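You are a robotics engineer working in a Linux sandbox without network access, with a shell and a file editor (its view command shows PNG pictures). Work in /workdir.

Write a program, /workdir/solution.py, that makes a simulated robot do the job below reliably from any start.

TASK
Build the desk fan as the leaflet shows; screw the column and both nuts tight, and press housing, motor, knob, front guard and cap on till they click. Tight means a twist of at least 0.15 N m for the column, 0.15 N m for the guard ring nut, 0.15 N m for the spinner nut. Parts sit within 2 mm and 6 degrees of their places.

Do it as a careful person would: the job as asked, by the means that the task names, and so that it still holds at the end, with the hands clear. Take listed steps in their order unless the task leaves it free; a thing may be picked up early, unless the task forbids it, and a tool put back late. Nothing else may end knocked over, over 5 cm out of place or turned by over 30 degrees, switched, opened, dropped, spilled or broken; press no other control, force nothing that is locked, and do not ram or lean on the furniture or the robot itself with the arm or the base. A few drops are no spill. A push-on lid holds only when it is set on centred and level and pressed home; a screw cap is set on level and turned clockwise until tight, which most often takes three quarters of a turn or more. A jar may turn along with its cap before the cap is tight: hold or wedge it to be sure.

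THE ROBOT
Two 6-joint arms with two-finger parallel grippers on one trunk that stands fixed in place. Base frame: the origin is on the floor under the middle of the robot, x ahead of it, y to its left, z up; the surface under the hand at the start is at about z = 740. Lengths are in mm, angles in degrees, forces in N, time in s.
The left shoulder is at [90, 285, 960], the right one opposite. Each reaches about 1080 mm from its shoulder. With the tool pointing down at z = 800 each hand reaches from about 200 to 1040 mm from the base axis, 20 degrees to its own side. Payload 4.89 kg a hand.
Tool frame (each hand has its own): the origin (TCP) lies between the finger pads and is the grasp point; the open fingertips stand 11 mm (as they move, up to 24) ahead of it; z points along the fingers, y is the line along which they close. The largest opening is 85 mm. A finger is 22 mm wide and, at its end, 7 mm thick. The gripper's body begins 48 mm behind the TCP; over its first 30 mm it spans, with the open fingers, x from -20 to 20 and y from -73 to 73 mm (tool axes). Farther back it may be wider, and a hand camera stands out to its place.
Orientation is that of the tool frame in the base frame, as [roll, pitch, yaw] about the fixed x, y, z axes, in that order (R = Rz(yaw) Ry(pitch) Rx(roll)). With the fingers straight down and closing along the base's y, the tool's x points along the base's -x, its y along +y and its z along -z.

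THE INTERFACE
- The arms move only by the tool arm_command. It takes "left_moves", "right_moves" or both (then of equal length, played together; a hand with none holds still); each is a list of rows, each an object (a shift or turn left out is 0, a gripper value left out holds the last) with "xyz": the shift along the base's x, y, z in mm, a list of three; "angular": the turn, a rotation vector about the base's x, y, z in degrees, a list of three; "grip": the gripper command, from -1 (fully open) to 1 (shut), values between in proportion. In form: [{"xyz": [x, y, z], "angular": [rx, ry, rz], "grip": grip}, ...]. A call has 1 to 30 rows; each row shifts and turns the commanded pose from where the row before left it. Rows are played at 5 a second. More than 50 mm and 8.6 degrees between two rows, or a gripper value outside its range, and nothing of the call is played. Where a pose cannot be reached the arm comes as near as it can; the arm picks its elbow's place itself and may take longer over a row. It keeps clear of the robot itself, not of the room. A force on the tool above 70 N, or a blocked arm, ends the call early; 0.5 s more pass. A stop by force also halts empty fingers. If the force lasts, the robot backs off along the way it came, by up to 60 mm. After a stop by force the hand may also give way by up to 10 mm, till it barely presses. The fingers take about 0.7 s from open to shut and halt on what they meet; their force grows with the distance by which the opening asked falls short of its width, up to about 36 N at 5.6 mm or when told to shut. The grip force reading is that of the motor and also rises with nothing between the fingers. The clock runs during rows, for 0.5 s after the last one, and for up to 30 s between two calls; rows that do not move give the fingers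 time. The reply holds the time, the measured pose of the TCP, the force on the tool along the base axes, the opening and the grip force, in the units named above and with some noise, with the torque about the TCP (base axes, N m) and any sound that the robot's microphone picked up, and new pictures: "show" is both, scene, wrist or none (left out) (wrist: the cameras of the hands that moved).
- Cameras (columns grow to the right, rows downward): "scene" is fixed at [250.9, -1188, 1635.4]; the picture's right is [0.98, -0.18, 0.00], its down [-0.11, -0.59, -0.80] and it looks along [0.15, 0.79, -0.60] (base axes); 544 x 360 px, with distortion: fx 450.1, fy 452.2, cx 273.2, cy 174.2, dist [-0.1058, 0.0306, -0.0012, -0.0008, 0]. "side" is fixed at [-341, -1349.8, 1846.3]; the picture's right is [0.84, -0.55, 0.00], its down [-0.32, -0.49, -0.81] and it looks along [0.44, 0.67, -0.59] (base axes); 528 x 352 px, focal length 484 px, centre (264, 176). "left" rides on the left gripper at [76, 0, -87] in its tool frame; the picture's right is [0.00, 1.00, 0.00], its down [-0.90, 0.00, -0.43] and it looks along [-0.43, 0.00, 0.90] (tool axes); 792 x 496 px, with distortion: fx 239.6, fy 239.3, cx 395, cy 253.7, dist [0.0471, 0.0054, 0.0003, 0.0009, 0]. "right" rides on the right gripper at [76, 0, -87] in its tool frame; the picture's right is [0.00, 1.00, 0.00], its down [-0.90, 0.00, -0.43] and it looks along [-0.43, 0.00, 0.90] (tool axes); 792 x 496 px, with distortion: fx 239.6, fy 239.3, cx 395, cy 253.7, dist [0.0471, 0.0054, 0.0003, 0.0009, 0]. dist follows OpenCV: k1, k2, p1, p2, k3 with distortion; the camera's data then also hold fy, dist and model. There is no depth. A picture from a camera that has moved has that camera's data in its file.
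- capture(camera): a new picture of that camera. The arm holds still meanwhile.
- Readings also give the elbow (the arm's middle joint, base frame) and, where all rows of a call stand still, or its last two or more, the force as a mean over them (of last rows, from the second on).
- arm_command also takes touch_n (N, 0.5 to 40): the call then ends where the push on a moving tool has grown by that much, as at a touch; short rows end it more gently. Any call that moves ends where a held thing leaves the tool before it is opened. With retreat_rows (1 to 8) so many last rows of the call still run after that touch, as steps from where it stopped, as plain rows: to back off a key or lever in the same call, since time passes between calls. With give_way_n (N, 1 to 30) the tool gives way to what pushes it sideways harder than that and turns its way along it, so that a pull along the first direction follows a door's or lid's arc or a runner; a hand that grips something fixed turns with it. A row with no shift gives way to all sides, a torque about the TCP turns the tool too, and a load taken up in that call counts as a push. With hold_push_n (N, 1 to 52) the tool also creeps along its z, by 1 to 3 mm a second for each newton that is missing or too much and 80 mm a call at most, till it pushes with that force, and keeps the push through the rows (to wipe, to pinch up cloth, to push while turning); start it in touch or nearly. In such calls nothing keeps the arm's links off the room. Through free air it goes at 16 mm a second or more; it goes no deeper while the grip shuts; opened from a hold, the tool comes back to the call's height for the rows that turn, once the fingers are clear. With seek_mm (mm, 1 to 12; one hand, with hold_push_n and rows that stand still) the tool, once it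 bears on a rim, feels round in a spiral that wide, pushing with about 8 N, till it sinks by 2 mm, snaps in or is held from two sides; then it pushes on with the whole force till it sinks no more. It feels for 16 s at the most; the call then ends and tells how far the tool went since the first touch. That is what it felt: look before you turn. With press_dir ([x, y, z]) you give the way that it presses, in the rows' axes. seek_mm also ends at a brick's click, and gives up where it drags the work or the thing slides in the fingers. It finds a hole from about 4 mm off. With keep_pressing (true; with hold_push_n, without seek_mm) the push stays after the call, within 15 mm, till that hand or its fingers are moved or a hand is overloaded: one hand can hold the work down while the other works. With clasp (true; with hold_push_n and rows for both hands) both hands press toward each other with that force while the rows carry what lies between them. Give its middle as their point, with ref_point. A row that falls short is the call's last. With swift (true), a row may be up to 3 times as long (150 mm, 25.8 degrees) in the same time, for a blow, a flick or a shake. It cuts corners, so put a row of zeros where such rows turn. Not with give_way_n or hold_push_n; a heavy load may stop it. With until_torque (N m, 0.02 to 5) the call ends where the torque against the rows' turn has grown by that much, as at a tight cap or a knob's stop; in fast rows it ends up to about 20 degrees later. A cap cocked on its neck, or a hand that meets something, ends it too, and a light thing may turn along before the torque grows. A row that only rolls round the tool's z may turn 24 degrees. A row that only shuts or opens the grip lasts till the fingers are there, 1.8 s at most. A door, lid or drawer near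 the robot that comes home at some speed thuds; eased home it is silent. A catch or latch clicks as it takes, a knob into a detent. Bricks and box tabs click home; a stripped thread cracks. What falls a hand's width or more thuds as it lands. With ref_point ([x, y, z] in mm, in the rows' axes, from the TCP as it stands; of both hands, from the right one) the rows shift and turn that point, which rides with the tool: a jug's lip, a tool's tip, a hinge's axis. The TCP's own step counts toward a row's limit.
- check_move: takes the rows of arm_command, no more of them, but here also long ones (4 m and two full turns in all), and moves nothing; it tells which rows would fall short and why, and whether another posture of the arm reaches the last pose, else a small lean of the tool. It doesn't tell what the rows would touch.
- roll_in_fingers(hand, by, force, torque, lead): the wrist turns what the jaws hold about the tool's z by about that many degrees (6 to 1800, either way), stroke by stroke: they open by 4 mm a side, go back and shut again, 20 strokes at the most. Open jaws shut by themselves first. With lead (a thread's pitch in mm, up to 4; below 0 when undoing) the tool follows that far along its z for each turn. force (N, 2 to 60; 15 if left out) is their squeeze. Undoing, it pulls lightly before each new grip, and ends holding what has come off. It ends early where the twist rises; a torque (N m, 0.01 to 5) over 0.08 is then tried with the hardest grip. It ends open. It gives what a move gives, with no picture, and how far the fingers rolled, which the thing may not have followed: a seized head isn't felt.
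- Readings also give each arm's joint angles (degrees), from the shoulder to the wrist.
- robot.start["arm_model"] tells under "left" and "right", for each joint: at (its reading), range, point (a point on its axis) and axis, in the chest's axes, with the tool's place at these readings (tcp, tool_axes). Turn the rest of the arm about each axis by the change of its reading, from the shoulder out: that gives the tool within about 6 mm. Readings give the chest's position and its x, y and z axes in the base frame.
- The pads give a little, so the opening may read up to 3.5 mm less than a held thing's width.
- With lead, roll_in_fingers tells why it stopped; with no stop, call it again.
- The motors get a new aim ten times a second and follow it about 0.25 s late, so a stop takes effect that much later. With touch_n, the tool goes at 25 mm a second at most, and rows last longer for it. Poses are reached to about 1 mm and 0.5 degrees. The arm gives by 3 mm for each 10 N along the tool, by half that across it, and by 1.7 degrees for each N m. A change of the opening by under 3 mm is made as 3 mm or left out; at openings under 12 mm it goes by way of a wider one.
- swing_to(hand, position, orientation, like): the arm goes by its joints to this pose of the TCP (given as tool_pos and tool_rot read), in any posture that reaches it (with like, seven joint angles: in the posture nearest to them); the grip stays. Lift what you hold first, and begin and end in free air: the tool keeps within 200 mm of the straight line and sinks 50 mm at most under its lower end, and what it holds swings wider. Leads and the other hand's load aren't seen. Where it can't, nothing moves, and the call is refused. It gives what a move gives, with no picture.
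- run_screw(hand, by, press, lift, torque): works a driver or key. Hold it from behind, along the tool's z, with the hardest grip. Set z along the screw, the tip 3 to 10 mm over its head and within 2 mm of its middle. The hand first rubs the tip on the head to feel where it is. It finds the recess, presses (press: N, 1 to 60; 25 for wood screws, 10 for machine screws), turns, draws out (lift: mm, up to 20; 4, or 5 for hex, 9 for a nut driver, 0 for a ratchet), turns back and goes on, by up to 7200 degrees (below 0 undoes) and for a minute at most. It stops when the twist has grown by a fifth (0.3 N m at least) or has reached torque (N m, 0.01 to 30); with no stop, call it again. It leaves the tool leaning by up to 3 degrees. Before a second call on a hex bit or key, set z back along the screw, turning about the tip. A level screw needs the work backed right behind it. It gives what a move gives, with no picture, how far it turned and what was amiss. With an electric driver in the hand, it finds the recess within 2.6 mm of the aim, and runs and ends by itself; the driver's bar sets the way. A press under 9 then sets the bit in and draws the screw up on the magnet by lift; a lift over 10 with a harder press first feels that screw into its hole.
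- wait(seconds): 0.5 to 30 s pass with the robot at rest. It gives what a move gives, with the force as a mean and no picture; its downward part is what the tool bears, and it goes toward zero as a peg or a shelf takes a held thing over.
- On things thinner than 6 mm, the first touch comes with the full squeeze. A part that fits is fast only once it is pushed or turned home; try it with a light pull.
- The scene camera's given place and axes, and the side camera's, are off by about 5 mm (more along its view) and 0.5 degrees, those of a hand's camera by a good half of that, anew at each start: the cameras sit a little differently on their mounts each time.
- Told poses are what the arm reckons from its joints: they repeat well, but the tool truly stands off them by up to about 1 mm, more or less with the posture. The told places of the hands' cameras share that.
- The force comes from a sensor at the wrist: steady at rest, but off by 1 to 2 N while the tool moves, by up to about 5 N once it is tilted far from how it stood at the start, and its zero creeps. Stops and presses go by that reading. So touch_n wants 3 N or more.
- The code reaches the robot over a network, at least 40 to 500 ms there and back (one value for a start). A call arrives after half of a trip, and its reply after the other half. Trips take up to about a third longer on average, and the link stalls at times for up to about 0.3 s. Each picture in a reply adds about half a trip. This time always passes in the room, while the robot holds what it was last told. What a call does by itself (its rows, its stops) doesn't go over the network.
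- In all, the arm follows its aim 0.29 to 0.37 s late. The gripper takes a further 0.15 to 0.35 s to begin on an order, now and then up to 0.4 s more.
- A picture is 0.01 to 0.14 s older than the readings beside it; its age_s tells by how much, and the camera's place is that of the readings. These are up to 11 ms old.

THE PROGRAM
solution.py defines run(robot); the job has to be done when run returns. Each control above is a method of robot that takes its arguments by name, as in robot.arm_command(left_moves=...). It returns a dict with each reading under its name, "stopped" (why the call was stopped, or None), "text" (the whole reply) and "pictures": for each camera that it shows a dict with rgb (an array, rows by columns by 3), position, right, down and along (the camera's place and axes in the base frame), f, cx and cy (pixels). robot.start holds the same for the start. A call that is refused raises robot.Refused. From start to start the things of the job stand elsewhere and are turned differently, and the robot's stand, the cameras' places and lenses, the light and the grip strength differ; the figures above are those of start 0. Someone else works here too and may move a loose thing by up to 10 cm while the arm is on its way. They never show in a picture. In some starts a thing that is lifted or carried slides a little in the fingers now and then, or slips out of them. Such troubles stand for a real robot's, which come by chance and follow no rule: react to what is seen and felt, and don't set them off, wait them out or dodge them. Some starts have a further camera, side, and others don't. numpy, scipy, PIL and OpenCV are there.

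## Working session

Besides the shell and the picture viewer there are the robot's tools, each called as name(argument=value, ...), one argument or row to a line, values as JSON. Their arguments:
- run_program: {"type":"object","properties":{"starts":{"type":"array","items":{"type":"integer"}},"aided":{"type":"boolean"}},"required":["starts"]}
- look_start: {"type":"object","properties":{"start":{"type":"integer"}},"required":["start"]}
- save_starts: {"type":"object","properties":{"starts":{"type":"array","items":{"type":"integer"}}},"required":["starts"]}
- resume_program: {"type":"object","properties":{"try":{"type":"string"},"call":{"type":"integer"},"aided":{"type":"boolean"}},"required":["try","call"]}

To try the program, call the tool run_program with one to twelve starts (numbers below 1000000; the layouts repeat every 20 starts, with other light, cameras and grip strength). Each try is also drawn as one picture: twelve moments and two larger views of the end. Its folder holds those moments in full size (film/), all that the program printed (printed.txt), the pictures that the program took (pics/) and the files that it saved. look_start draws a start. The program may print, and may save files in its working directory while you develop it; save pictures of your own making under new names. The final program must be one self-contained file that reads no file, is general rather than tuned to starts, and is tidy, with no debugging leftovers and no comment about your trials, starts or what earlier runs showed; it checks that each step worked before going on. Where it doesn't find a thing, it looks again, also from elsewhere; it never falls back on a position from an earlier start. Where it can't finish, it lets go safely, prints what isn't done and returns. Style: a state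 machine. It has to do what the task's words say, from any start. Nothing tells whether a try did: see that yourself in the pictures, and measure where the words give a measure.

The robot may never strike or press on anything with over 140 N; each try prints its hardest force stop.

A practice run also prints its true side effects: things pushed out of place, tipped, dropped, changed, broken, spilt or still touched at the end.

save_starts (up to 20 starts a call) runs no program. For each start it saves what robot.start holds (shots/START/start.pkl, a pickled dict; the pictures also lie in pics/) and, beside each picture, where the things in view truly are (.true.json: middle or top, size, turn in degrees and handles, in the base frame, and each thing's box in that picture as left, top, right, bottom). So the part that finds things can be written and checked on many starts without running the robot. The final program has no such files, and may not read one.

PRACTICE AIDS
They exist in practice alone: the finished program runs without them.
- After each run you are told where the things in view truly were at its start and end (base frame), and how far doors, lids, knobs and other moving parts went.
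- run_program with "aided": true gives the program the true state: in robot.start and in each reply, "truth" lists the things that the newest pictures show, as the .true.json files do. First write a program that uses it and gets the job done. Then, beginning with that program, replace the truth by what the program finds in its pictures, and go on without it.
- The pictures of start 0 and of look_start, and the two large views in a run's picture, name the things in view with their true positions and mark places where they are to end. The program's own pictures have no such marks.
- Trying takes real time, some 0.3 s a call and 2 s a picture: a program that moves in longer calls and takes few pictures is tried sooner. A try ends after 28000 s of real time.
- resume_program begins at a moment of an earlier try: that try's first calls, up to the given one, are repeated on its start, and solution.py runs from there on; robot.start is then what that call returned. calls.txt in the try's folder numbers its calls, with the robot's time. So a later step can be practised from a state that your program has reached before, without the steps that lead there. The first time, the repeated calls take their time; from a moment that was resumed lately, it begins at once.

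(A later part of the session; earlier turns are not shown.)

```bash
cd /workdir && cat src/c_vision.py
```

```text
# ---------------------------------------------------------------- seeing

def ramp(values, zero, one):
    return np.clip((values - zero) / (one - zero), 0, 1)


class Eye:
    """A hand camera: the error of its mount, and the colour in which it shows the table."""

    def __init__(self):
        self.mount = np.zeros(6)
        self.grey = np.full(3, 110.0)

    def learn_grey(self, views, points):
        """Takes the table's colour from points that lie mostly on bare table."""
        samples = []
        for view in views:
            pixels = view.project(points)
            samples.append(view.sample(pixels)[view.shows(pixels)])
        self.grey = np.median(np.vstack(samples), axis=0)


class View:
    """One picture of a hand camera."""

    def __init__(self, eye, picture, tool, gap, held=None):
        self.eye, self.tool, self.gap, self.held = eye, tool, gap, held
        self.image = cv2.GaussianBlur(picture["rgb"].astype(np.float32), (0, 0), 0.6)
        u, _, v = np.linalg.svd(np.array([picture[k] for k in ("right", "down", "along")], float))
        self.told = Pose(np.array(picture["position"], float), (u @ v).T)
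        self.focus = np.array([picture["f"], picture.get("fy", picture["f"])])
        self.centre = np.array([picture["cx"], picture["cy"]])
        self.lens = picture.get("dist", [0.0] * 5)
        self.masks = {}

    def camera(self):
        return self.told @ Pose(self.eye.mount[:3], turn(self.eye.mount[3:]))

    def project(self, points):
        local = self.camera().local(points)
        depth = np.maximum(local[..., 2], 1.0)
        x, y = np.clip(local[..., 0] / depth, -4, 4), np.clip(local[..., 1] / depth, -4, 4)
        k1, k2, p1, p2, k3 = self.lens
        square = x * x + y * y
        gain = 1 + square * (k1 + square * (k2 + square * k3))
        bent = np.stack([x * gain + 2 * p1 * x * y + p2 * (square + 2 * x * x),
                         y * gain + 2 * p2 * x * y + p1 * (square + 2 * y * y)], -1)
        return bent * self.focus + self.centre

    def free_mask(self, beside_load):
        """1 where the picture shows neither the fingers nor, if so asked, what they hold."""
        key = (beside_load, self.eye.mount.round(1).tobytes())
        if key not in self.masks:
            mask = np.zeros(self.image.shape[:2], np.uint8)
            mask[3:400, 3:-3] = 1
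            tip, inner = tip_ahead(self.gap), self.gap / 2
            hulls = []
            for s in (-1, 1):
                hulls.append(list(product((-12.5, 12), (s * (inner - 1), s * (inner + 14)), (tip + 1.5, tip - 45))))
                hulls.append(list(product((-15, 15), (s * inner, s * (inner + 33)), (tip - 30,)))
                             + list(product((-21, 21), (s * min(inner, 12), s * 80), (-55,))))
            if beside_load and self.held is not None:
                hulls.append(self.held)
            for hull in hulls:
                corners = np.clip(self.project(self.tool.place(hull)), -5000, 5000).astype(np.int32)
                cv2.fillConvexPoly(mask, cv2.convexHull(corners), 0)
            self.masks[key] = cv2.erode(mask, np.ones((5, 5), np.uint8))
        return self.masks[key]

    def sample(self, pixels, source=None, how=cv2.INTER_LINEAR):
        source = self.image if source is None else source
        grid = pixels.reshape(len(pixels), -1, 2).astype(np.float32)
        return cv2.remap(source, grid, None, how).reshape(pixels.shape[:-1] + source.shape[2:])

    def shows(self, pixels, beside_load=True):
        return self.sample(pixels, self.free_mask(beside_load), cv2.INTER_NEAREST) > 0

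    def tones(self, pixels):
        """Logarithm of the colour, with the table's as zero."""
        return np.log((self.sample(pixels) + 8) / (self.eye.grey + 8).astype(np.float32))

    def snap(self, outline, reach, beside_load=True):
        """Where the outline's points truly show, across the outline and within reach pixels.

        Gives which points show, their pixels, their normals and their contrast.
        """
        pixels = self.project(outline.points)
        along = self.project(outline.points + 0.5 * outline.tangents) - pixels
        along /= np.linalg.norm(along, axis=1, keepdims=True) + 1e-9
        normals = along[:, ::-1] * (1, -1)
        offsets = np.arange(-reach - 1.5, reach + 1.51, 0.25)
        track = pixels[:, None] + normals[:, None] * offsets[:, None]
        sight = self.camera().at - outline.points
        facing = (np.cross(outline.tangents, UP) * sight).sum(1) / np.linalg.norm(sight, axis=1)
        seen = (self.shows(track[:, [0, -1]], beside_load).all(1)
                & (outline.roles != np.where(facing > 0.02, TOP, FOOT)))
        profile = sum(self.sample(track + k * along[:, None], how=cv2.INTER_CUBIC) for k in (-1, 0, 1))
        profile /= 3 * self.eye.grey
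        edge = np.linalg.norm(profile[:, 8:-4] - profile[:, 4:-8], axis=-1)
        light = profile.sum(-1)
        ridge = np.maximum(light[:, 6:-6] - (light[:, :-12] + light[:, 12:]) / 2, 0) / 2
        response = np.where(outline.roles[:, None] == RIDGE, ridge, edge)
        offsets = offsets[6:-6]
        peaks = np.zeros_like(response)
        inner = response[:, 1:-1]
        peaks[:, 1:-1] = inner * ((inner >= response[:, :-2]) & (inner > response[:, 2:]))
        best = np.argmax(peaks * np.exp(-0.5 * (offsets / reach) ** 2), axis=1).clip(1, len(offsets) - 2)
        rows = np.arange(len(best))
        before, top, after = (response[rows, best + k] for k in (-1, 0, 1))
        offset = offsets[best] + 0.125 * np.clip((before - after) / (before - 2 * top + after - 1e-9), -1, 1)
        return seen, pixels + normals * offset[:, None], normals, peaks[rows, best]


def colour_of(tones, name):
    """How far each pixel has the named colour, from 0 to 1."""
    red, green, blue = np.moveaxis(tones, -1, 0)
    light, greenish, bluish = (red + green + blue) / 3, green - red, blue - green
    if name == "teal":
        return ramp(greenish, 0.12, 0.35) * ramp(bluish, -0.25, -0.15) * ramp(bluish, 0.3, 0.2)
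    if name == "blue":
        return ramp(bluish, 0.2, 0.45)
    if name == "black":
        return ramp(light, -0.1, -0.55) * ramp(np.abs(greenish) + np.abs(bluish), 0.35, 0.2)
    if name == "yellow":
        return ramp(red - blue, 0.7, 0.9)
    warm = ramp(red - blue, 0.05, 0.17) * ramp(red - blue, 0.9, 0.7)
    if name == "beige":
        return np.maximum(warm, ramp(light, 0.35, 0.55) * ramp(np.abs(greenish), 0.25, 0.15))
    if name == "brown":
        return ramp(red - blue, 0.02, 0.12) * ramp(red - blue, 0.9, 0.7)
    return ramp(np.abs(greenish) + np.abs(bluish), 0.25, 0.12)


def edges_of(tones):
    """Edge strength times the cosine and the sine of twice the edge's direction."""
    smooth = cv2.GaussianBlur(tones, (0, 0), 0.7)
    dx, dy = cv2.Sobel(smooth, -1, 1, 0, scale=1 / 8), cv2.Sobel(smooth, -1, 0, 1, scale=1 / 8)
    xx, yy, xy = (np.einsum("ijk,ijk->ij", a, b) for a, b in ((dx, dx), (dy, dy), (dx, dy)))
    strength = np.sqrt(xx + yy + 1e-8)
    crest = np.maximum(strength - cv2.GaussianBlur(strength, (0, 0), 1.8), 0)
    scale = crest / (crest + 0.015) / strength ** 2
    return (xx - yy) * scale, 2 * xy * scale


class Map:
    """Several views laid over each other on level planes, to search a stretch of the table."""

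    SPARSE = 4              # only every so many cells are projected

    def __init__(self, views, low, high, cell):
        self.views, self.cell = views, cell
        counts = np.ceil(np.subtract(high, low) / cell / self.SPARSE).astype(int) * self.SPARSE
        self.grid = np.stack(np.meshgrid(*(low[k] + cell * np.arange(counts[k]) for k in (0, 1))), -1)
        self.layers = {}

    def warped(self, z):
        """For each view its tones on the plane z, and how much each of its cells counts."""
        size = self.grid.shape[1::-1]
        sparse = cv2.resize(self.grid, None, fx=1 / self.SPARSE, fy=1 / self.SPARSE, interpolation=cv2.INTER_AREA)
        points = np.dstack([sparse, np.full(sparse.shape[:2], z)])
        for view in self.views:
            offset = view.camera().at - points
            steepness = offset[..., 2] ** 2 / (offset ** 2).sum(-1)
            pixels = cv2.resize(view.project(points).astype(np.float32), size)
            weight = view.shows(pixels) * cv2.resize(ramp(steepness, 0.3, 0.9).astype(np.float32) ** 2, size)
            if weight.any():
                x, y, wide, high = cv2.boundingRect((weight > 0).astype(np.uint8))
                window = np.s_[y:y + high, x:x + wide]
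                yield window, view.tones(pixels[window]), weight[window]

    def layer(self, z, name):
        """The mean tones, a colour, or the edges (by twice their direction) on the plane z."""
        if (z, "tones") not in self.layers:
            total = np.full(self.grid.shape[:2], 1e-3, np.float32)
            sums = np.zeros(self.grid.shape[:2] + (5,), np.float32)
            for window, tones, weight in self.warped(z):
                weight = cv2.erode(weight, np.ones((5, 5), np.uint8), borderValue=0)
                sums[window] += np.dstack([tones, *edges_of(tones)]) * weight[..., None]
                total[window] += weight
            mean = sums / total[..., None]
            self.layers.update({(z, "tones"): mean[..., :3], (z, "known"): total > 0.05,
                                (z, "cos"): mean[..., 3].copy(), (z, "sin"): mean[..., 4].copy(),
                                (z, "edge"): np.hypot(mean[..., 3], mean[..., 4])})
        if (z, name) not in self.layers:
            self.layers[z, name] = colour_of(self.layers[z, "tones"], name).astype(np.float32)
        return self.layers[z, name]

    def mean(self, name, points, cells, factors=None):
        """For each cell, the mean of a layer over the points when they are centred there."""
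        factors = np.ones(len(points)) if factors is None else factors
        offsets = np.round(points[:, :2] / self.cell).astype(int) @ (1, self.grid.shape[1])
        levels = np.round(points[:, 2] / 4) * 4
        return sum(factors[levels == z].astype(np.float32)
                   @ self.layer(z, name).take(offsets[levels == z, None] + cells, mode="clip")
                   for z in np.unique(levels)) / len(points)

    def colour_match(self, kind, stance, poses, cells):
        filled, empty = (np.vstack([pose.place(points)[k % len(poses)::len(poses)] for k, pose in enumerate(poses)])
                         for points in (stance.filled, stance.empty))
        match = self.mean(kind.colour, filled, cells)
        return match if kind.colour == "grey" else match - self.mean(kind.colour, empty, cells)

    def edge_match(self, outline, cells):
        """How well edges run along the outline on both of its sides."""
        twice = 2 * np.arctan2(outline.tangents[:, 1], outline.tangents[:, 0])
        side = np.cross(outline.tangents, UP)
        side = np.sign((side * (outline.points - outline.points.mean(0))).sum(1)) * (side @ (0.8, 0.6, 0)) > 0
        halves = [-(self.mean("cos", outline.points[half], cells, np.cos(twice[half]))
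                    + self.mean("sin", outline.points[half], cells, np.sin(twice[half]))) for half in (side, ~side)]
        return np.sqrt(np.maximum(halves, 0).prod(0))

    def candidates(self, kind, stance, allowed, count=4):
        """The most likely places of a part in one stance, among the allowed cells."""
        outline = stance.outline.only(stance.outline.roles != FOOT)
        span = np.linalg.norm(stance.rest.place(outline.points)[:, :2], axis=1).max()
        turns = max(1, int(stance.period / np.clip(np.degrees(1.6 * self.cell / span), 4, 10)))
        poses = [upright(0, 0, TABLE, yaw) @ stance.rest for yaw in np.arange(turns) * stance.period / turns]
        cells = np.flatnonzero(allowed)
        if turns > 1:
            spread = np.vstack([pose.place(outline.points)[k::turns] for k, pose in enumerate(poses)])
            rough = self.colour_match(kind, stance, poses, cells) * self.mean("edge", spread, cells)
            cells = cells[np.argsort(-rough)[:200000 // turns]]
        scores = np.array([np.maximum(self.colour_match(kind, stance, [pose], cells), 0)
                           * self.edge_match(outline.placed(pose), cells) for pose in poses])
        spots, best, found = self.grid.reshape(-1, 2)[cells], scores.max(0), []
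        while len(found) < count and best.max(initial=0) > 0.03:
            k = np.argmax(best)
            found.append(Thing(kind, stance, poses[np.argmax(scores[:, k])].shifted([*spots[k], 0]), float(best[k])))
            best = best * (np.linalg.norm(spots - spots[k], axis=1) > max(0.6 * span, 14))
        return found


@dataclass
class Room:
    """The table's front edge, the walls beside and behind it, and the leaflet's easel."""
    front: float
    left: float
    easel: Pose             # middle of its foot; x points under it, y along the foot
    easel_half: float
    strangers: list         # things that are not of this job

    DEPTH = 660.0
    WIDTH = 1230.0          # another job's things lie beyond

    @classmethod
    def seen_in(cls, views):
        chart = Map(views, (130, -700), (1150, 850), 2.5)
        tones, known = chart.layer(TABLE, "tones"), chart.layer(TABLE, "known")
        xs, ys = chart.grid[0, :, 0], chart.grid[:, 0, 1]

        def step(profile):
            return np.convolve(profile, [1, 1, 1, 1, 0, -1, -1, -1, -1], "same") / 4

        band = np.abs(ys) < 380
        greenness = np.median((2 * tones[..., 1] - tones[..., 0] - tones[..., 2])[band], axis=0)
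        covered = cv2.erode(known[band].all(0).astype(np.uint8), np.ones(9, np.uint8)).ravel() > 0
        fall = -step(greenness) * covered * (xs < 650)
        front = xs[np.argmax(fall)] if fall.max() > 0.1 else xs[covered][0]

        band = (xs > front + 40) & (xs < front + 350)
        blueness = np.median((2 * tones[..., 2] - tones[..., 0])[:, band], axis=1)
        covered = cv2.erode((known[:, band].mean(1) > 0.6).astype(np.uint8), np.ones(9, np.uint8)).ravel() > 0
        left = ys[np.argmax(step(blueness) * covered * (ys > 520))]

        light = cv2.GaussianBlur(tones.mean(-1), (0, 0), 0.7)
        rise = np.zeros_like(light)
        rise[:, 2:-2] = (light[:, 4:] - light[:, :-4]) * known[:, 4:] * known[:, :-4]
        feet = np.nonzero((xs > front + 330) & (xs < front + 520))[0]
        rows, best = np.arange(len(ys)), None
        for slant in np.arange(-12, 12.1, 0.5):
            lean = np.round(-np.tan(np.radians(slant)) * ys / chart.cell).astype(int)
            along = rise[rows[:, None], np.clip(feet + lean[:, None], 0, len(xs) - 1)]
            scores = np.percentile(along[(ys > -130) & (ys < 170)], 30, axis=0)
            if best is None or scores.max() > best[0]:
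                best = scores.max(), slant, xs[feet[np.argmax(scores)]], along[:, np.argmax(scores)]
        score, slant, foot, along = best
        width = int(420 / chart.cell)
        middle = ys[np.argmax(np.convolve(np.minimum(along, score), np.ones(width), "same"))]
        easel = upright(foot - np.tan(np.radians(slant)) * middle, middle, TABLE, slant)

        _, _, stats, middles = cv2.connectedComponentsWithStats((chart.layer(TABLE + 28, "yellow") > 0.5).astype(np.uint8))
        spots = chart.grid[0, 0] + chart.cell * middles[1:][stats[1:, cv2.CC_STAT_AREA] > 8]
        room = cls(front, left, easel, 220.0, [])
        room.strangers = [standing(STRANGER, upright(*spot, TABLE))
                          for spot in spots if room.holds(spot)]
        return room

    def easel_distance(self, points):
        x, y, z = np.moveaxis(self.easel.local(points), -1, 0)
        return np.max([0.5 * z - 0.866 * x, np.abs(y) - self.easel_half, z - 268], axis=0)

    def distance(self, points):
        """Distance from the walls and the easel."""
        walls = np.minimum(self.left - points[..., 1], self.front + self.DEPTH - points[..., 0])
        return np.minimum(walls, self.easel_distance(points))

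    def holds(self, points, margin=0.0):
        """Whether points lie on the open table top."""
        flat = np.concatenate([points[..., :2], np.full(points.shape[:-1] + (1,), TABLE)], -1)
        return ((self.distance(flat) > margin) & (flat[..., 0] > self.front + margin)
                & (flat[..., 1] > self.left - self.WIDTH + margin))


def find_parts(views, room, kinds, others=(), low=None, high=None):
    """The places of these parts that together fit the pictures best; None for a part not found."""
    low = (room.front - 90, room.left - room.WIDTH - 40) if low is None else low
    high = (room.front + room.DEPTH, room.left + 30) if high is None else high
    chart = Map(views, low, high, 2.0)
    allowed = room.holds(chart.grid, 5.0) & chart.layer(TABLE, "known")
    options = {}
    for kind in set(kinds):
        things = [thing for stance in kind.stances for thing in chart.candidates(kind, stance, allowed)]
        options[kind] = sorted((thing for thing in things if not any(map(thing.overlaps, [*others, *room.strangers]))),
                               key=lambda thing: -thing.score)

    def worth(thing):
        return np.log(thing.score if thing else 0.03)

    best = [-np.inf, None]

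    def choose(chosen, total):
        rest = kinds[len(chosen):]
        if total + sum(worth(next(iter(options[kind]), None)) for kind in rest) <= best[0]:
            return
        if not rest:
            best[:] = total, chosen
            return
        for thing in [*options[rest[0]], None]:
            if thing is None or not any(thing.overlaps(other) for other in chosen if other):
                choose(chosen + [thing], total + worth(thing))

    choose([], 0.0)
    return best[1]


@dataclass
class Fit:
    pose: Pose
    support: float          # the share of the outline in sight that lies on an edge
    in_sight: float         # the share of the outline that is in sight
    growth: float           # the share by which the outline shows larger than it is given


def fit_outline(views, outline, pose, reaches=(5, 3, 1.5), in_hand=False, eye=None, starts=None):
    """Shifts and turns a pose on the level till the outline lies on the pictures' edges.

    A part in the hand can only shift along the pads. With eye, the mount of that camera is corrected too;
    starts then tells where each view shows the outline.
    """
    middle = outline.points.mean(0)
    doubt = [20, 0.02, 0.02, 1e-4] if in_hand else [20, 20, 5, 0.005 + 0.4 / np.abs(outline.points - middle)[:, :2].max()]
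    doubt = np.array([20, 20, 5, 1e-4, 3, 3, 7, 0.35, 0.35, 0.35] if eye else doubt)
    change = np.r_[np.zeros(4), eye.mount if eye else []]
    ways = (views[0].tool.axes if in_hand else np.eye(3))[:, :2]

    def moved(values):
        if eye:
            eye.mount = values[4:]
        return pose.shifted(ways @ values[:2]).spun(values[2])

    def grown(points, values):
        return points + values[3] * (points - middle)

    def misfit(values):
        now = moved(values)
        return np.concatenate([((view.project(now.place(grown(points, values))) - pixels) * normals).sum(1)
                               for view, points, pixels, normals, _ in marks])

    for reach in reaches:
        marks = []
        sized = Outline(grown(outline.points, change), outline.tangents, outline.roles)
        for view, start in zip(views, starts or [moved(change)] * len(views)):
            seen, *found = view.snap(sized.placed(start), reach, not in_hand)
            marks.append([view, outline.points[seen]] + [values[seen] for values in found])
        starts = None
        contrast = np.concatenate([mark[4] for mark in marks])
        for _ in range(5):
            errors = misfit(change)
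            slopes = np.array([(misfit(change + step) - errors) / 0.001 for step in 0.001 * np.eye(len(change))])
            weights = ramp(contrast, 0.02, 0.15) / (1 + (errors / (0.35 * reach)) ** 2)
            change = change - np.linalg.solve((slopes * weights) @ slopes.T + np.diag(doubt ** -2.0),
                                              (slopes * weights) @ errors + change / doubt ** 2)
    on_edge = (np.abs(misfit(change)) < 1.0) & (contrast > 0.05)
    return Fit(moved(change), on_edge.sum() / max(len(on_edge), 10),
               len(on_edge) / len(views) / (outline.roles != FOOT).sum(), change[3])


def colour_share(view, thing, points):
    """How much of the thing's colour the picture shows at these points of the thing."""
    pixels = view.project(thing.pose.place(points))
    seen = view.shows(pixels)
    return colour_of(view.tones(pixels), thing.kind.colour)[seen].sum() / max(seen.sum(), 1)


def locate(view, thing, within=14.0):
    """The thing as a close picture shows it near the place where it is expected, or None."""
    kind, stance = thing.kind, thing.stance
    margin = max(kind.reach, kind.height if stance.name == "lying" else 0) + within + 16
    chart = Map([view], thing.middle[:2] - margin, thing.middle[:2] + margin, 1.5)
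    near = np.linalg.norm(chart.grid - thing.middle[:2], axis=-1) < within
    best = None
    for guess in [thing] + chart.candidates(kind, stance, near, 1):
        fit = fit_outline([view], stance.outline, guess.pose)
        found = Thing(kind, stance, fit.pose)
        filled, empty = (colour_share(view, found, points) for points in (stance.filled, stance.empty))
        found.score = fit.support + filled - empty * (kind.colour != "grey")
        if fit.support > 0.45 and fit.in_sight > 0.2 and filled > 0.3 and (not best or found.score > best.score + 0.05):
            best = found
    return best
```

```bash
cd /workdir && cat src/d_arm.py src/e_plan.py
```

```text
# ---------------------------------------------------------------- the arms

class Setback(Exception):
    """Something did not go as it was meant to."""


@dataclass
class Load:
    """The part in a hand."""
    kind: Kind
    held: Pose              # in the tool's frame
    width: float


def hand_balls(gap):
    """Balls (x, y, z, radius in the tool's frame) that cover the gripper and its camera."""
    tip, inner = tip_ahead(gap), gap / 2
    balls = []
    for s in (-1, 1):
        balls += [(x, s * (inner + 3.5), tip - 3.5, 3.5) for x in (-8, 0, 8)]
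        balls += [(x, s * (inner + 6.3), tip - back, 6.3) for x in (-5.5, 5.5) for back in (12, 22, 32)]
        balls += [(x, s * (inner + 15), tip - 50, 14) for x in (-5, 5)]
        balls += [(0, s * (30 + 0.27 * gap), -64, 22), (0, s * 20, -70, 24)]
        balls += [(82, s * 14, -100, 30)]
    balls += [(0, 0, z, 46) for z in (-105, -140, -175)] + [(48, 0, -125, 30)]
    return np.array(balls, float)


class Arm:
    """One arm: its readings, its kinematics, and its moves."""

    def __init__(self, robot, side):
        self.robot, self.side, self.eye = robot, side, Eye()
        self.load, self.clicked = None, False
        model = robot.start["arm_model"][side]
        chest = Pose(np.array(robot.start["chest position"], float), np.array(robot.start["chest axes"], float).T)
        self.used = [k for k, (low, high) in enumerate(model["range"]) if high > low]
        self.zero, self.range, points, axes = (np.array(model[k], float)[self.used]
                                               for k in ("at", "range", "point", "axis"))
        self.points, self.axes = chest.place(points), axes @ chest.axes.T
        self.axes /= np.linalg.norm(self.axes, axis=1, keepdims=True)
        self.read(robot.start)
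        self.home = self.pose

    def read(self, reply):
        self.pose = Pose(np.array(reply[self.side + "_tool_pos"], float),
                         Rotation.from_euler("xyz", reply[self.side + "_tool_rot"], degrees=True).as_matrix())
        self.joints = np.array(reply[self.side + "_joint angles"], float)[self.used]
        self.force = np.array(reply[self.side + "_force"], float)
        self.torque = np.array(reply[self.side + "_wrist_torque"], float)
        self.gap = float(reply[self.side + "_finger_gap"])

    # -- kinematics

    def chain(self, joints):
        """A point on each joint's axis, the axes, and the tool's pose."""
        at, axes, pivots, directions = np.zeros(3), np.eye(3), [], []
        for point, axis, change in zip(self.points, self.axes, joints - self.zero):
            pivots.append(at + axes @ point)
            directions.append(axes @ axis)
            axes = axes @ turn(axis * change)
            at = pivots[-1] - axes @ point
        return np.array(pivots), np.array(directions), Pose(at, axes) @ self.home

    def solve(self, pose, near=None):
        """Joint angles for a pose of the tool, well inside their ranges, or None."""
        joints = (self.joints if near is None else near).copy()
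        for _ in range(30):
            pivots, axes, tool = self.chain(joints)
            miss = np.r_[pose.at - tool.at, 200 * np.radians(rotation_vector(pose.axes @ tool.axes.T))]
            if length(miss) < 0.2:
                joints[5] = wrap(joints[5])
                inside = (joints > self.range[:, 0] + (4, 4, 10, 4, 4, 6)) & (joints < self.range[:, 1] - 6)
                return joints if inside.all() and length(pivots[4] - pivots[1]) > 175 else None
            rates = np.c_[np.cross(axes, tool.at - pivots), 200 * axes]
            change = np.degrees(np.linalg.solve(rates @ rates.T + 25 * np.eye(6), rates @ miss))
            joints += change * min(1, 25 / np.abs(change[:5]).max())
        return None

    def link_balls(self, joints):
        """Balls (x, y, z, radius) that cover the arm up to the wrist, and the tool's pose."""
        pivots, axes, tool = self.chain(joints)
        elbow = pivots[2] + axes[1] * ((pivots[1] - pivots[2]) @ axes[1])
        wrist = pivots[4] + axes[4] * ((pivots[5] - pivots[4]) @ axes[4])
        links = [(pivots[1], elbow, 7, 65), (pivots[2], pivots[3], 8, 60), (pivots[4], wrist, 3, 62)]
        return np.vstack([np.c_[np.linspace(a, b, count), np.full(count, radius)]
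                          for a, b, count, radius in links]), tool

    # -- moves

    def send(self, rows, **options):
        """Plays rows. Gives the last reply; a stop that the options do not ask for is a setback."""
        for first in range(0, len(rows), 30):
            last = first + 30 >= len(rows)
            extras = {key: value for key, value in options.items() if last or key != "show"}
            reply = self.robot.arm_command(**{self.side + "_moves": rows[first:first + 30]}, **extras)
            self.read(reply)
            self.clicked |= "snap" in reply["text"]
            if reply["stopped"]:
                break
        stopped = reply["stopped"] or ""
        if self.load and ("left the tool" in stopped or self.gap < max(self.load.width - 5, 2.5)):
            name, self.load = self.load.kind.name, None
            raise Setback(f"the {name} slipped out of the fingers")
        if stopped and ("blocked" in stopped or not options.keys() & {"touch_n", "until_torque", "seek_mm"}):
            raise Setback(stopped)
        return reply

    def follow(self, poses, step=35.0, **options):
        """Moves straight from pose to pose; gives whether it got to the last."""
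        rows = []
        for start, end in zip([self.pose, *poses], poses):
            shift, spin = end.at - start.at, rotation_vector(end.axes @ start.axes.T)
            count = int(np.ceil(max(length(shift) / step, length(spin) / 8, 1e-3)))
            rows += [{"xyz": (shift / count).tolist(), "angular": (spin / count).tolist()}] * count
        return not self.send(rows, **options)["stopped"]

    def settle(self, pose, within=0.35):
        """Takes out what a move has left between the tool and the pose."""
        for _ in range(4):
            miss = pose.at - self.pose.at
            spin = rotation_vector(pose.axes @ self.pose.axes.T)
            if length(miss[:2]) < within and abs(miss[2]) < 3 * within and length(spin) < within:
                return
            if length(miss) > 25 or length(spin) > 6:
                break
            self.send([{"xyz": miss.tolist(), "angular": spin.tolist()}, {}])
        if length(pose.at - self.pose.at) > 2 + within:
            raise Setback("the arm does not get to its place")

    def open(self, gap):
        self.load = None
        self.send([{"grip": float(np.clip(1 - 2 * gap / FULL_GAP, -1, 1))}])

    def shut_on(self, load):
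        self.send([{"grip": 1.0}])
        if not max(load.width - 4, 3) < self.gap < load.width + 2:
            raise Setback(f"the fingers did not close on the {load.kind.name}")
        self.load = load

    def unload(self):
        """Rises till the tool no longer presses."""
        for _ in range(5):
            if self.force[2] < 2:
                return
            self.send([{"xyz": [0, 0, self.force[2] / 3.2]}, {}, {}])

    def look(self):
        picture = self.send([{}], show="wrist")["pictures"][self.side]
        held = self.load.held.place(self.load.kind.hull) if self.load else None
        return View(self.eye, picture, self.pose, self.gap, held)


# ---------------------------------------------------------------- planning

def fingers_down(at, yaw, tilt=0.0):
    """A pose of the tool that points down, tilted about the line along which the fingers close."""
    return Pose(np.array(at, float), turn_z(yaw) @ FINGERS_DOWN @ turn([0, tilt, 0]))


def yaw_of(tool):
    return np.degrees(np.arctan2(-tool.axes[0, 1], tool.axes[1, 1]))


def gripping(grip, tilt=0.0, cost=0.0):
    """The tool's poses on a part for a grip, each as (width, pose in the part's frame, cost)."""
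    tips = (*grip.tips[:2], max(grip.tips[2], grip.floor + 2 + 11 * abs(np.sin(np.radians(tilt)))))
    flips = (0,) if grip.spins == ALL_ROUND and not any(tips[:2]) else (0, 180)
    return [(grip.width, upright(0, 0, 0, spin) @ fingers_down(tips, 0, tilt) @ upright(0, 0, -tip_ahead(grip.width), flip),
             cost) for spin in grip.spins for flip in flips]


def gripping_lying(body, lean, along, cost):
    """The same for a round part on its side; at a lean of 90 the fingers point straight down."""
    past = min(6, body.radius - 2 - 11 * abs(np.cos(np.radians(lean))))
    width = 2 * body.radius
    return [(width, fingers_down((past, 0, along), 0, -lean) @ upright(0, 0, -tip_ahead(width), flip), cost)
            for flip in (0, 180)]


def backed_off(pose, distance):
    return pose.shifted(-distance * pose.axes[:, 2])


@dataclass
class Plan:
    """How an arm takes a part, and how it puts it into the fan or onto another place of the table."""
    arm: Arm
    thing: Thing
    load: Load
    gap: float              # the opening on the way to the part
    pick: Pose              # of the tool
    put: Pose               # of the tool
    aside: Thing = None     # the part at that other place


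class Bench:
    """What is known to be where, and the ways of the arms between it all."""

    def __init__(self, arms):
        self.arms, self.room, self.fan, self.loose = arms, None, None, []

    def things(self, without=()):
        known = [self.fan, *self.loose, *(self.room.strangers if self.room else [])]
        return [thing for thing in known if thing is not None and thing not in without]

    # -- clearance

    def clearance(self, balls, without=()):
        """The least distance of the balls from the table, the room and the things."""
        points, radii = balls[:, :3], balls[:, 3]
        if self.room is None:
            return np.inf
        least = (np.minimum(points[:, 2] - TABLE, self.room.distance(points) - 8) - radii).min()
        for thing in self.things(without):
            near = np.linalg.norm(points - thing.pose.at, axis=1) < radii + thing.kind.reach + thing.kind.height + 30
            if near.any():
                least = min(least, (thing.distance(points[near]) - radii[near]).min())
        return least

    @staticmethod
    def hand(tools, gap, load=None):
        balls = hand_balls(gap)
        if load:
            balls = np.vstack([balls, np.c_[load.held.place(load.kind.hull), np.zeros(len(load.kind.hull))]])
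        return np.vstack([np.c_[tool.place(balls[:, :3]), balls[:, 3]] for tool in tools])

    def way_is_free(self, arm, postures, gap, margin, load=None, without=(), alone=False):
        """Whether the arm keeps clear in these postures; alone leaves out the other arm."""
        links, tools = zip(*map(arm.link_balls, postures))
        links, hand = np.vstack(links), self.hand(tools, gap, load)
        if self.clearance(links) < (6 if alone else -4) or self.clearance(hand, without) < margin:
            return False
        if alone:
            return True
        other = next(other for other in self.arms if other is not arm)
        theirs = np.vstack([other.link_balls(other.joints)[0], self.hand([other.pose], other.gap)])
        mine = np.vstack([links, hand[hand[:, 3] > 20]])
        return (np.linalg.norm(mine[:, None, :3] - theirs[:, :3], axis=-1) - mine[:, 3:] - theirs[:, 3]).min() > 15

    def can_reach(self, arm, tools, gap, margin, without=()):
        postures = [arm.solve(tools[0])]
        for tool in tools[1:]:
            postures.append(None if postures[-1] is None else arm.solve(tool, postures[-1]))
        return (all(posture is not None for posture in postures)
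                and self.way_is_free(arm, postures, gap, margin, without=without, alone=True))

    # -- ways

    def route(self, arm, goal, into=()):
        """Poses up, across and down to the goal, as low as is free; the last stretch may lead into things."""
        def column(pose, joints):
            postures = [joints]
            while postures[-1] is not None and len(postures) < 11:
                postures.append(arm.solve(pose.raised(30 * len(postures)), postures[-1]))
            return [posture for posture in postures if posture is not None]

        ups, downs = column(arm.pose, arm.joints), column(goal, arm.solve(goal))
        for up, down in sorted(product(range(len(ups)), range(len(downs))), key=lambda pair: sum(pair) + max(pair)):
            start, end = ups[up], downs[down]
            span = length(goal.raised(30 * down).at - arm.pose.raised(30 * up).at)
            across = np.linspace(start, end, int(max(span / 25, np.abs(end - start).max() / 8)) + 2)
            if (all(self.way_is_free(arm, postures, arm.gap, 12, arm.load) for postures in (across[[0, -1]], across))
                    and self.way_is_free(arm, downs[:down + 1], arm.gap, 0, without=into)):
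                return [arm.pose.raised(30 * up), *(arm.chain(joints)[2] for joints in across[1:-1]),
                        goal.raised(30 * down), goal]
        raise Setback("there is no free way")

    def free_turn(self, arm, way):
        """How far the wrist can turn about the upright tool: anticlockwise for way 1, else clockwise."""
        step = 10 * way * np.sign(arm.chain(arm.joints)[1][5] @ UP)
        for count in range(1, 36):
            joints = arm.joints + (0, 0, 0, 0, 0, count * step)
            if (abs(joints[5]) > arm.range[5, 1] - 8
                    or self.clearance(self.hand([arm.pose.spun(10 * way * count)], arm.gap + 10), [self.fan]) < 5):
                break
        return 10 * (count - 1)

    def outlooks(self, arm, spot, yaw, height=150.0):
        """Poses from which the arm's camera sees the spot: straight down at first, else aslant."""
        yaws = yaw + np.array(sorted(range(-180, 180, 20), key=abs))
        for tilt, rise in ((0, 0), (0, 35), (0, 80), (20, 20), (40, 30), (0, 150), (40, 110)):
            for angle, sign in product(yaws, (1, -1) if tilt else (1,)):
                axes = fingers_down(spot, angle, sign * tilt).axes
                pose = Pose(spot - axes @ (CAMERA_IN_TOOL + (height + rise) * UP), axes)
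                if (self.clearance(self.hand([pose], arm.gap, arm.load)) > 14
                        and self.can_reach(arm, [pose], arm.gap, 14)):
                    yield pose

    # -- grasps

    def grasps(self, thing, choices):
        """The free ones of the choices (width, tool's pose on the part, cost), as (cost, load, gap, pick)."""
        period = thing.stance.period if thing.stance.name == "upright" else 0
        found = []
        for alike, (width, on_part, cost) in product(np.arange(0, 360, period or 360), choices):
            pick = thing.pose @ upright(0, 0, 0, alike) @ on_part
            for extra in (16, 9):
                gap = min(width + extra, FULL_GAP)
                balls = self.hand([backed_off(pick, back) for back in (0, 20, 40)], gap)
                if (balls[:, 2] - balls[:, 3]).min() > TABLE + 0.5:
                    free = self.clearance(balls + (0, 0, 12, 0) * (balls[:, 2:3] < TABLE + 14), [thing])
                    if free > 2:
                        found.append((cost + 2 * (16 - extra) + 3 * max(10 - free, 0),
                                      Load(thing.kind, on_part.inverse(), width), gap, pick))
                        break
        return found

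    def reachable(self, grasps, thing, arms):
        """The grasps that one of the arms can make, the best first."""
        def cost(option):
            arm, (base, _, _, pick) = option
            swing = length(rotation_vector(pick.axes @ arm.pose.axes.T))
            return base + swing / 30 + 40 * arms.index(arm)

        arms = [arm for arm in arms if length((thing.middle - arm.points[0])[:2]) < 1080]
        for arm, (_, load, gap, pick) in sorted(product(arms, grasps), key=cost):
            if self.can_reach(arm, [pick, backed_off(pick, 45)], gap, -2, [thing]):
                yield arm, load, gap, pick

    def seat_for(self, arm, load, step, near):
        """The tool's pose that puts the load into its seat, turned as little as need be from near."""
        seat = self.fan.pose @ step.seat(step.home)
        spins = (0,) if step.kind.period else ALL_ROUND
        gap = load.width + 10

        def cost(put):
            cramped = max(4 - self.clearance(self.hand([put], gap)), 0)
            return 200 * round(cramped) + length(rotation_vector(put.axes @ near.axes.T))

        for put in sorted((seat.spun(spin) @ load.held.inverse() for spin in spins), key=cost):
            if self.can_reach(arm, [put.raised(8), put.raised(step.entry - step.home + 30)], gap, 4, [self.fan]):
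                return put
        return None

    def spot_for(self, arm, load, stance, near, without):
        """The load on a free and handy place of the table near a point, or None."""
        spots = np.array(list(product(np.arange(40, 460, 20) + self.room.front, np.arange(-480, 481, 20), [TABLE + 10])))
        free = np.min([self.room.distance(spots) - 50, spots[:, 0] - self.room.front + 25,
                       np.linalg.norm((spots - self.fan.middle)[:, :2], axis=1) - 150]
                      + [np.linalg.norm((spots - thing.middle)[:, :2], axis=1)
                         - max(thing.kind.reach, thing.kind.height * 0.75) for thing in self.things(without)], axis=0)
        free -= max(load.kind.reach, load.kind.height * 0.75 * (stance.name != "upright"))
        reach = np.linalg.norm((spots - arm.points[0])[:, :2], axis=1)
        cost = np.linalg.norm(spots - near, axis=1) - 12 * np.minimum(free, 50)
        usable = np.flatnonzero((free > 12) & (reach > 380) & (reach < 760))
        handy = (k for k in usable[np.argsort(cost[usable])]
                 if self.can_reach(arm, [fingers_down(spots[k] + (0, y, 20), 0) for y in (-30, 30)], 0, -50, without))
        for k in islice(handy, 12):
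            options = [upright(*spots[k, :2], TABLE, yaw) @ stance.rest for yaw in range(0, 360, 30)]
            puts = [(pose, pose @ load.held.inverse()) for pose in options]
            outward = (spots[k] - arm.points[0]) * (1, 1, 0)
            for pose, put in sorted(puts, key=lambda pair: length(rotation_vector(pair[1].axes @ arm.pose.axes.T))
                                    - 0.3 * pair[1].axes[:, 2] @ outward):
                tools = [put.raised(8), backed_off(put, 50), put.raised(40)]
                if (self.clearance(self.hand(tools, load.width + 14), without) > 6
                        and self.can_reach(arm, tools, load.width + 14, 6, without)):
                    return Thing(load.kind, stance, pose)
        return None

    def plans(self, thing, step, arms):
        """Ways to get the part into the fan, or else to a place or a stance from which that works."""
        kind = thing.kind
        if thing.stance.name == "upright":
            for arm, load, gap, pick in self.reachable(self.grasps(thing, gripping(kind.grips[0])), thing, arms):
                put = self.seat_for(arm, load, step, pick)
                if put:
                    yield Plan(arm, thing, load, gap, pick, put)
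            moves = [(thing.stance, [choice for grip in kind.grips for tilt in (0, -15, 15, -28, 28, -40, 40)
                                     for choice in gripping(grip, tilt, abs(tilt))])]
        else:
            body = kind.blocks[0]
            moves = [(kind.stances[0], [choice for lean in (38, 45, 52) for choice
                                        in gripping_lying(body, lean, max(0.65 * body.high, 10), abs(lean - 40))]),
                     (thing.stance, [choice for lean in (90, 70, 110, 55, 125) for choice
                                     in gripping_lying(body, lean, body.high / 2, abs(lean - 90))])]
        for stance, choices in moves:
            for arm, load, gap, pick in islice(self.reachable(self.grasps(thing, choices), thing, arms), 6):
                aside = self.spot_for(arm, load, stance, thing.middle, [thing])
                if aside:
                    yield Plan(arm, thing, load, gap, pick, aside.pose @ load.held.inverse(), aside)
```

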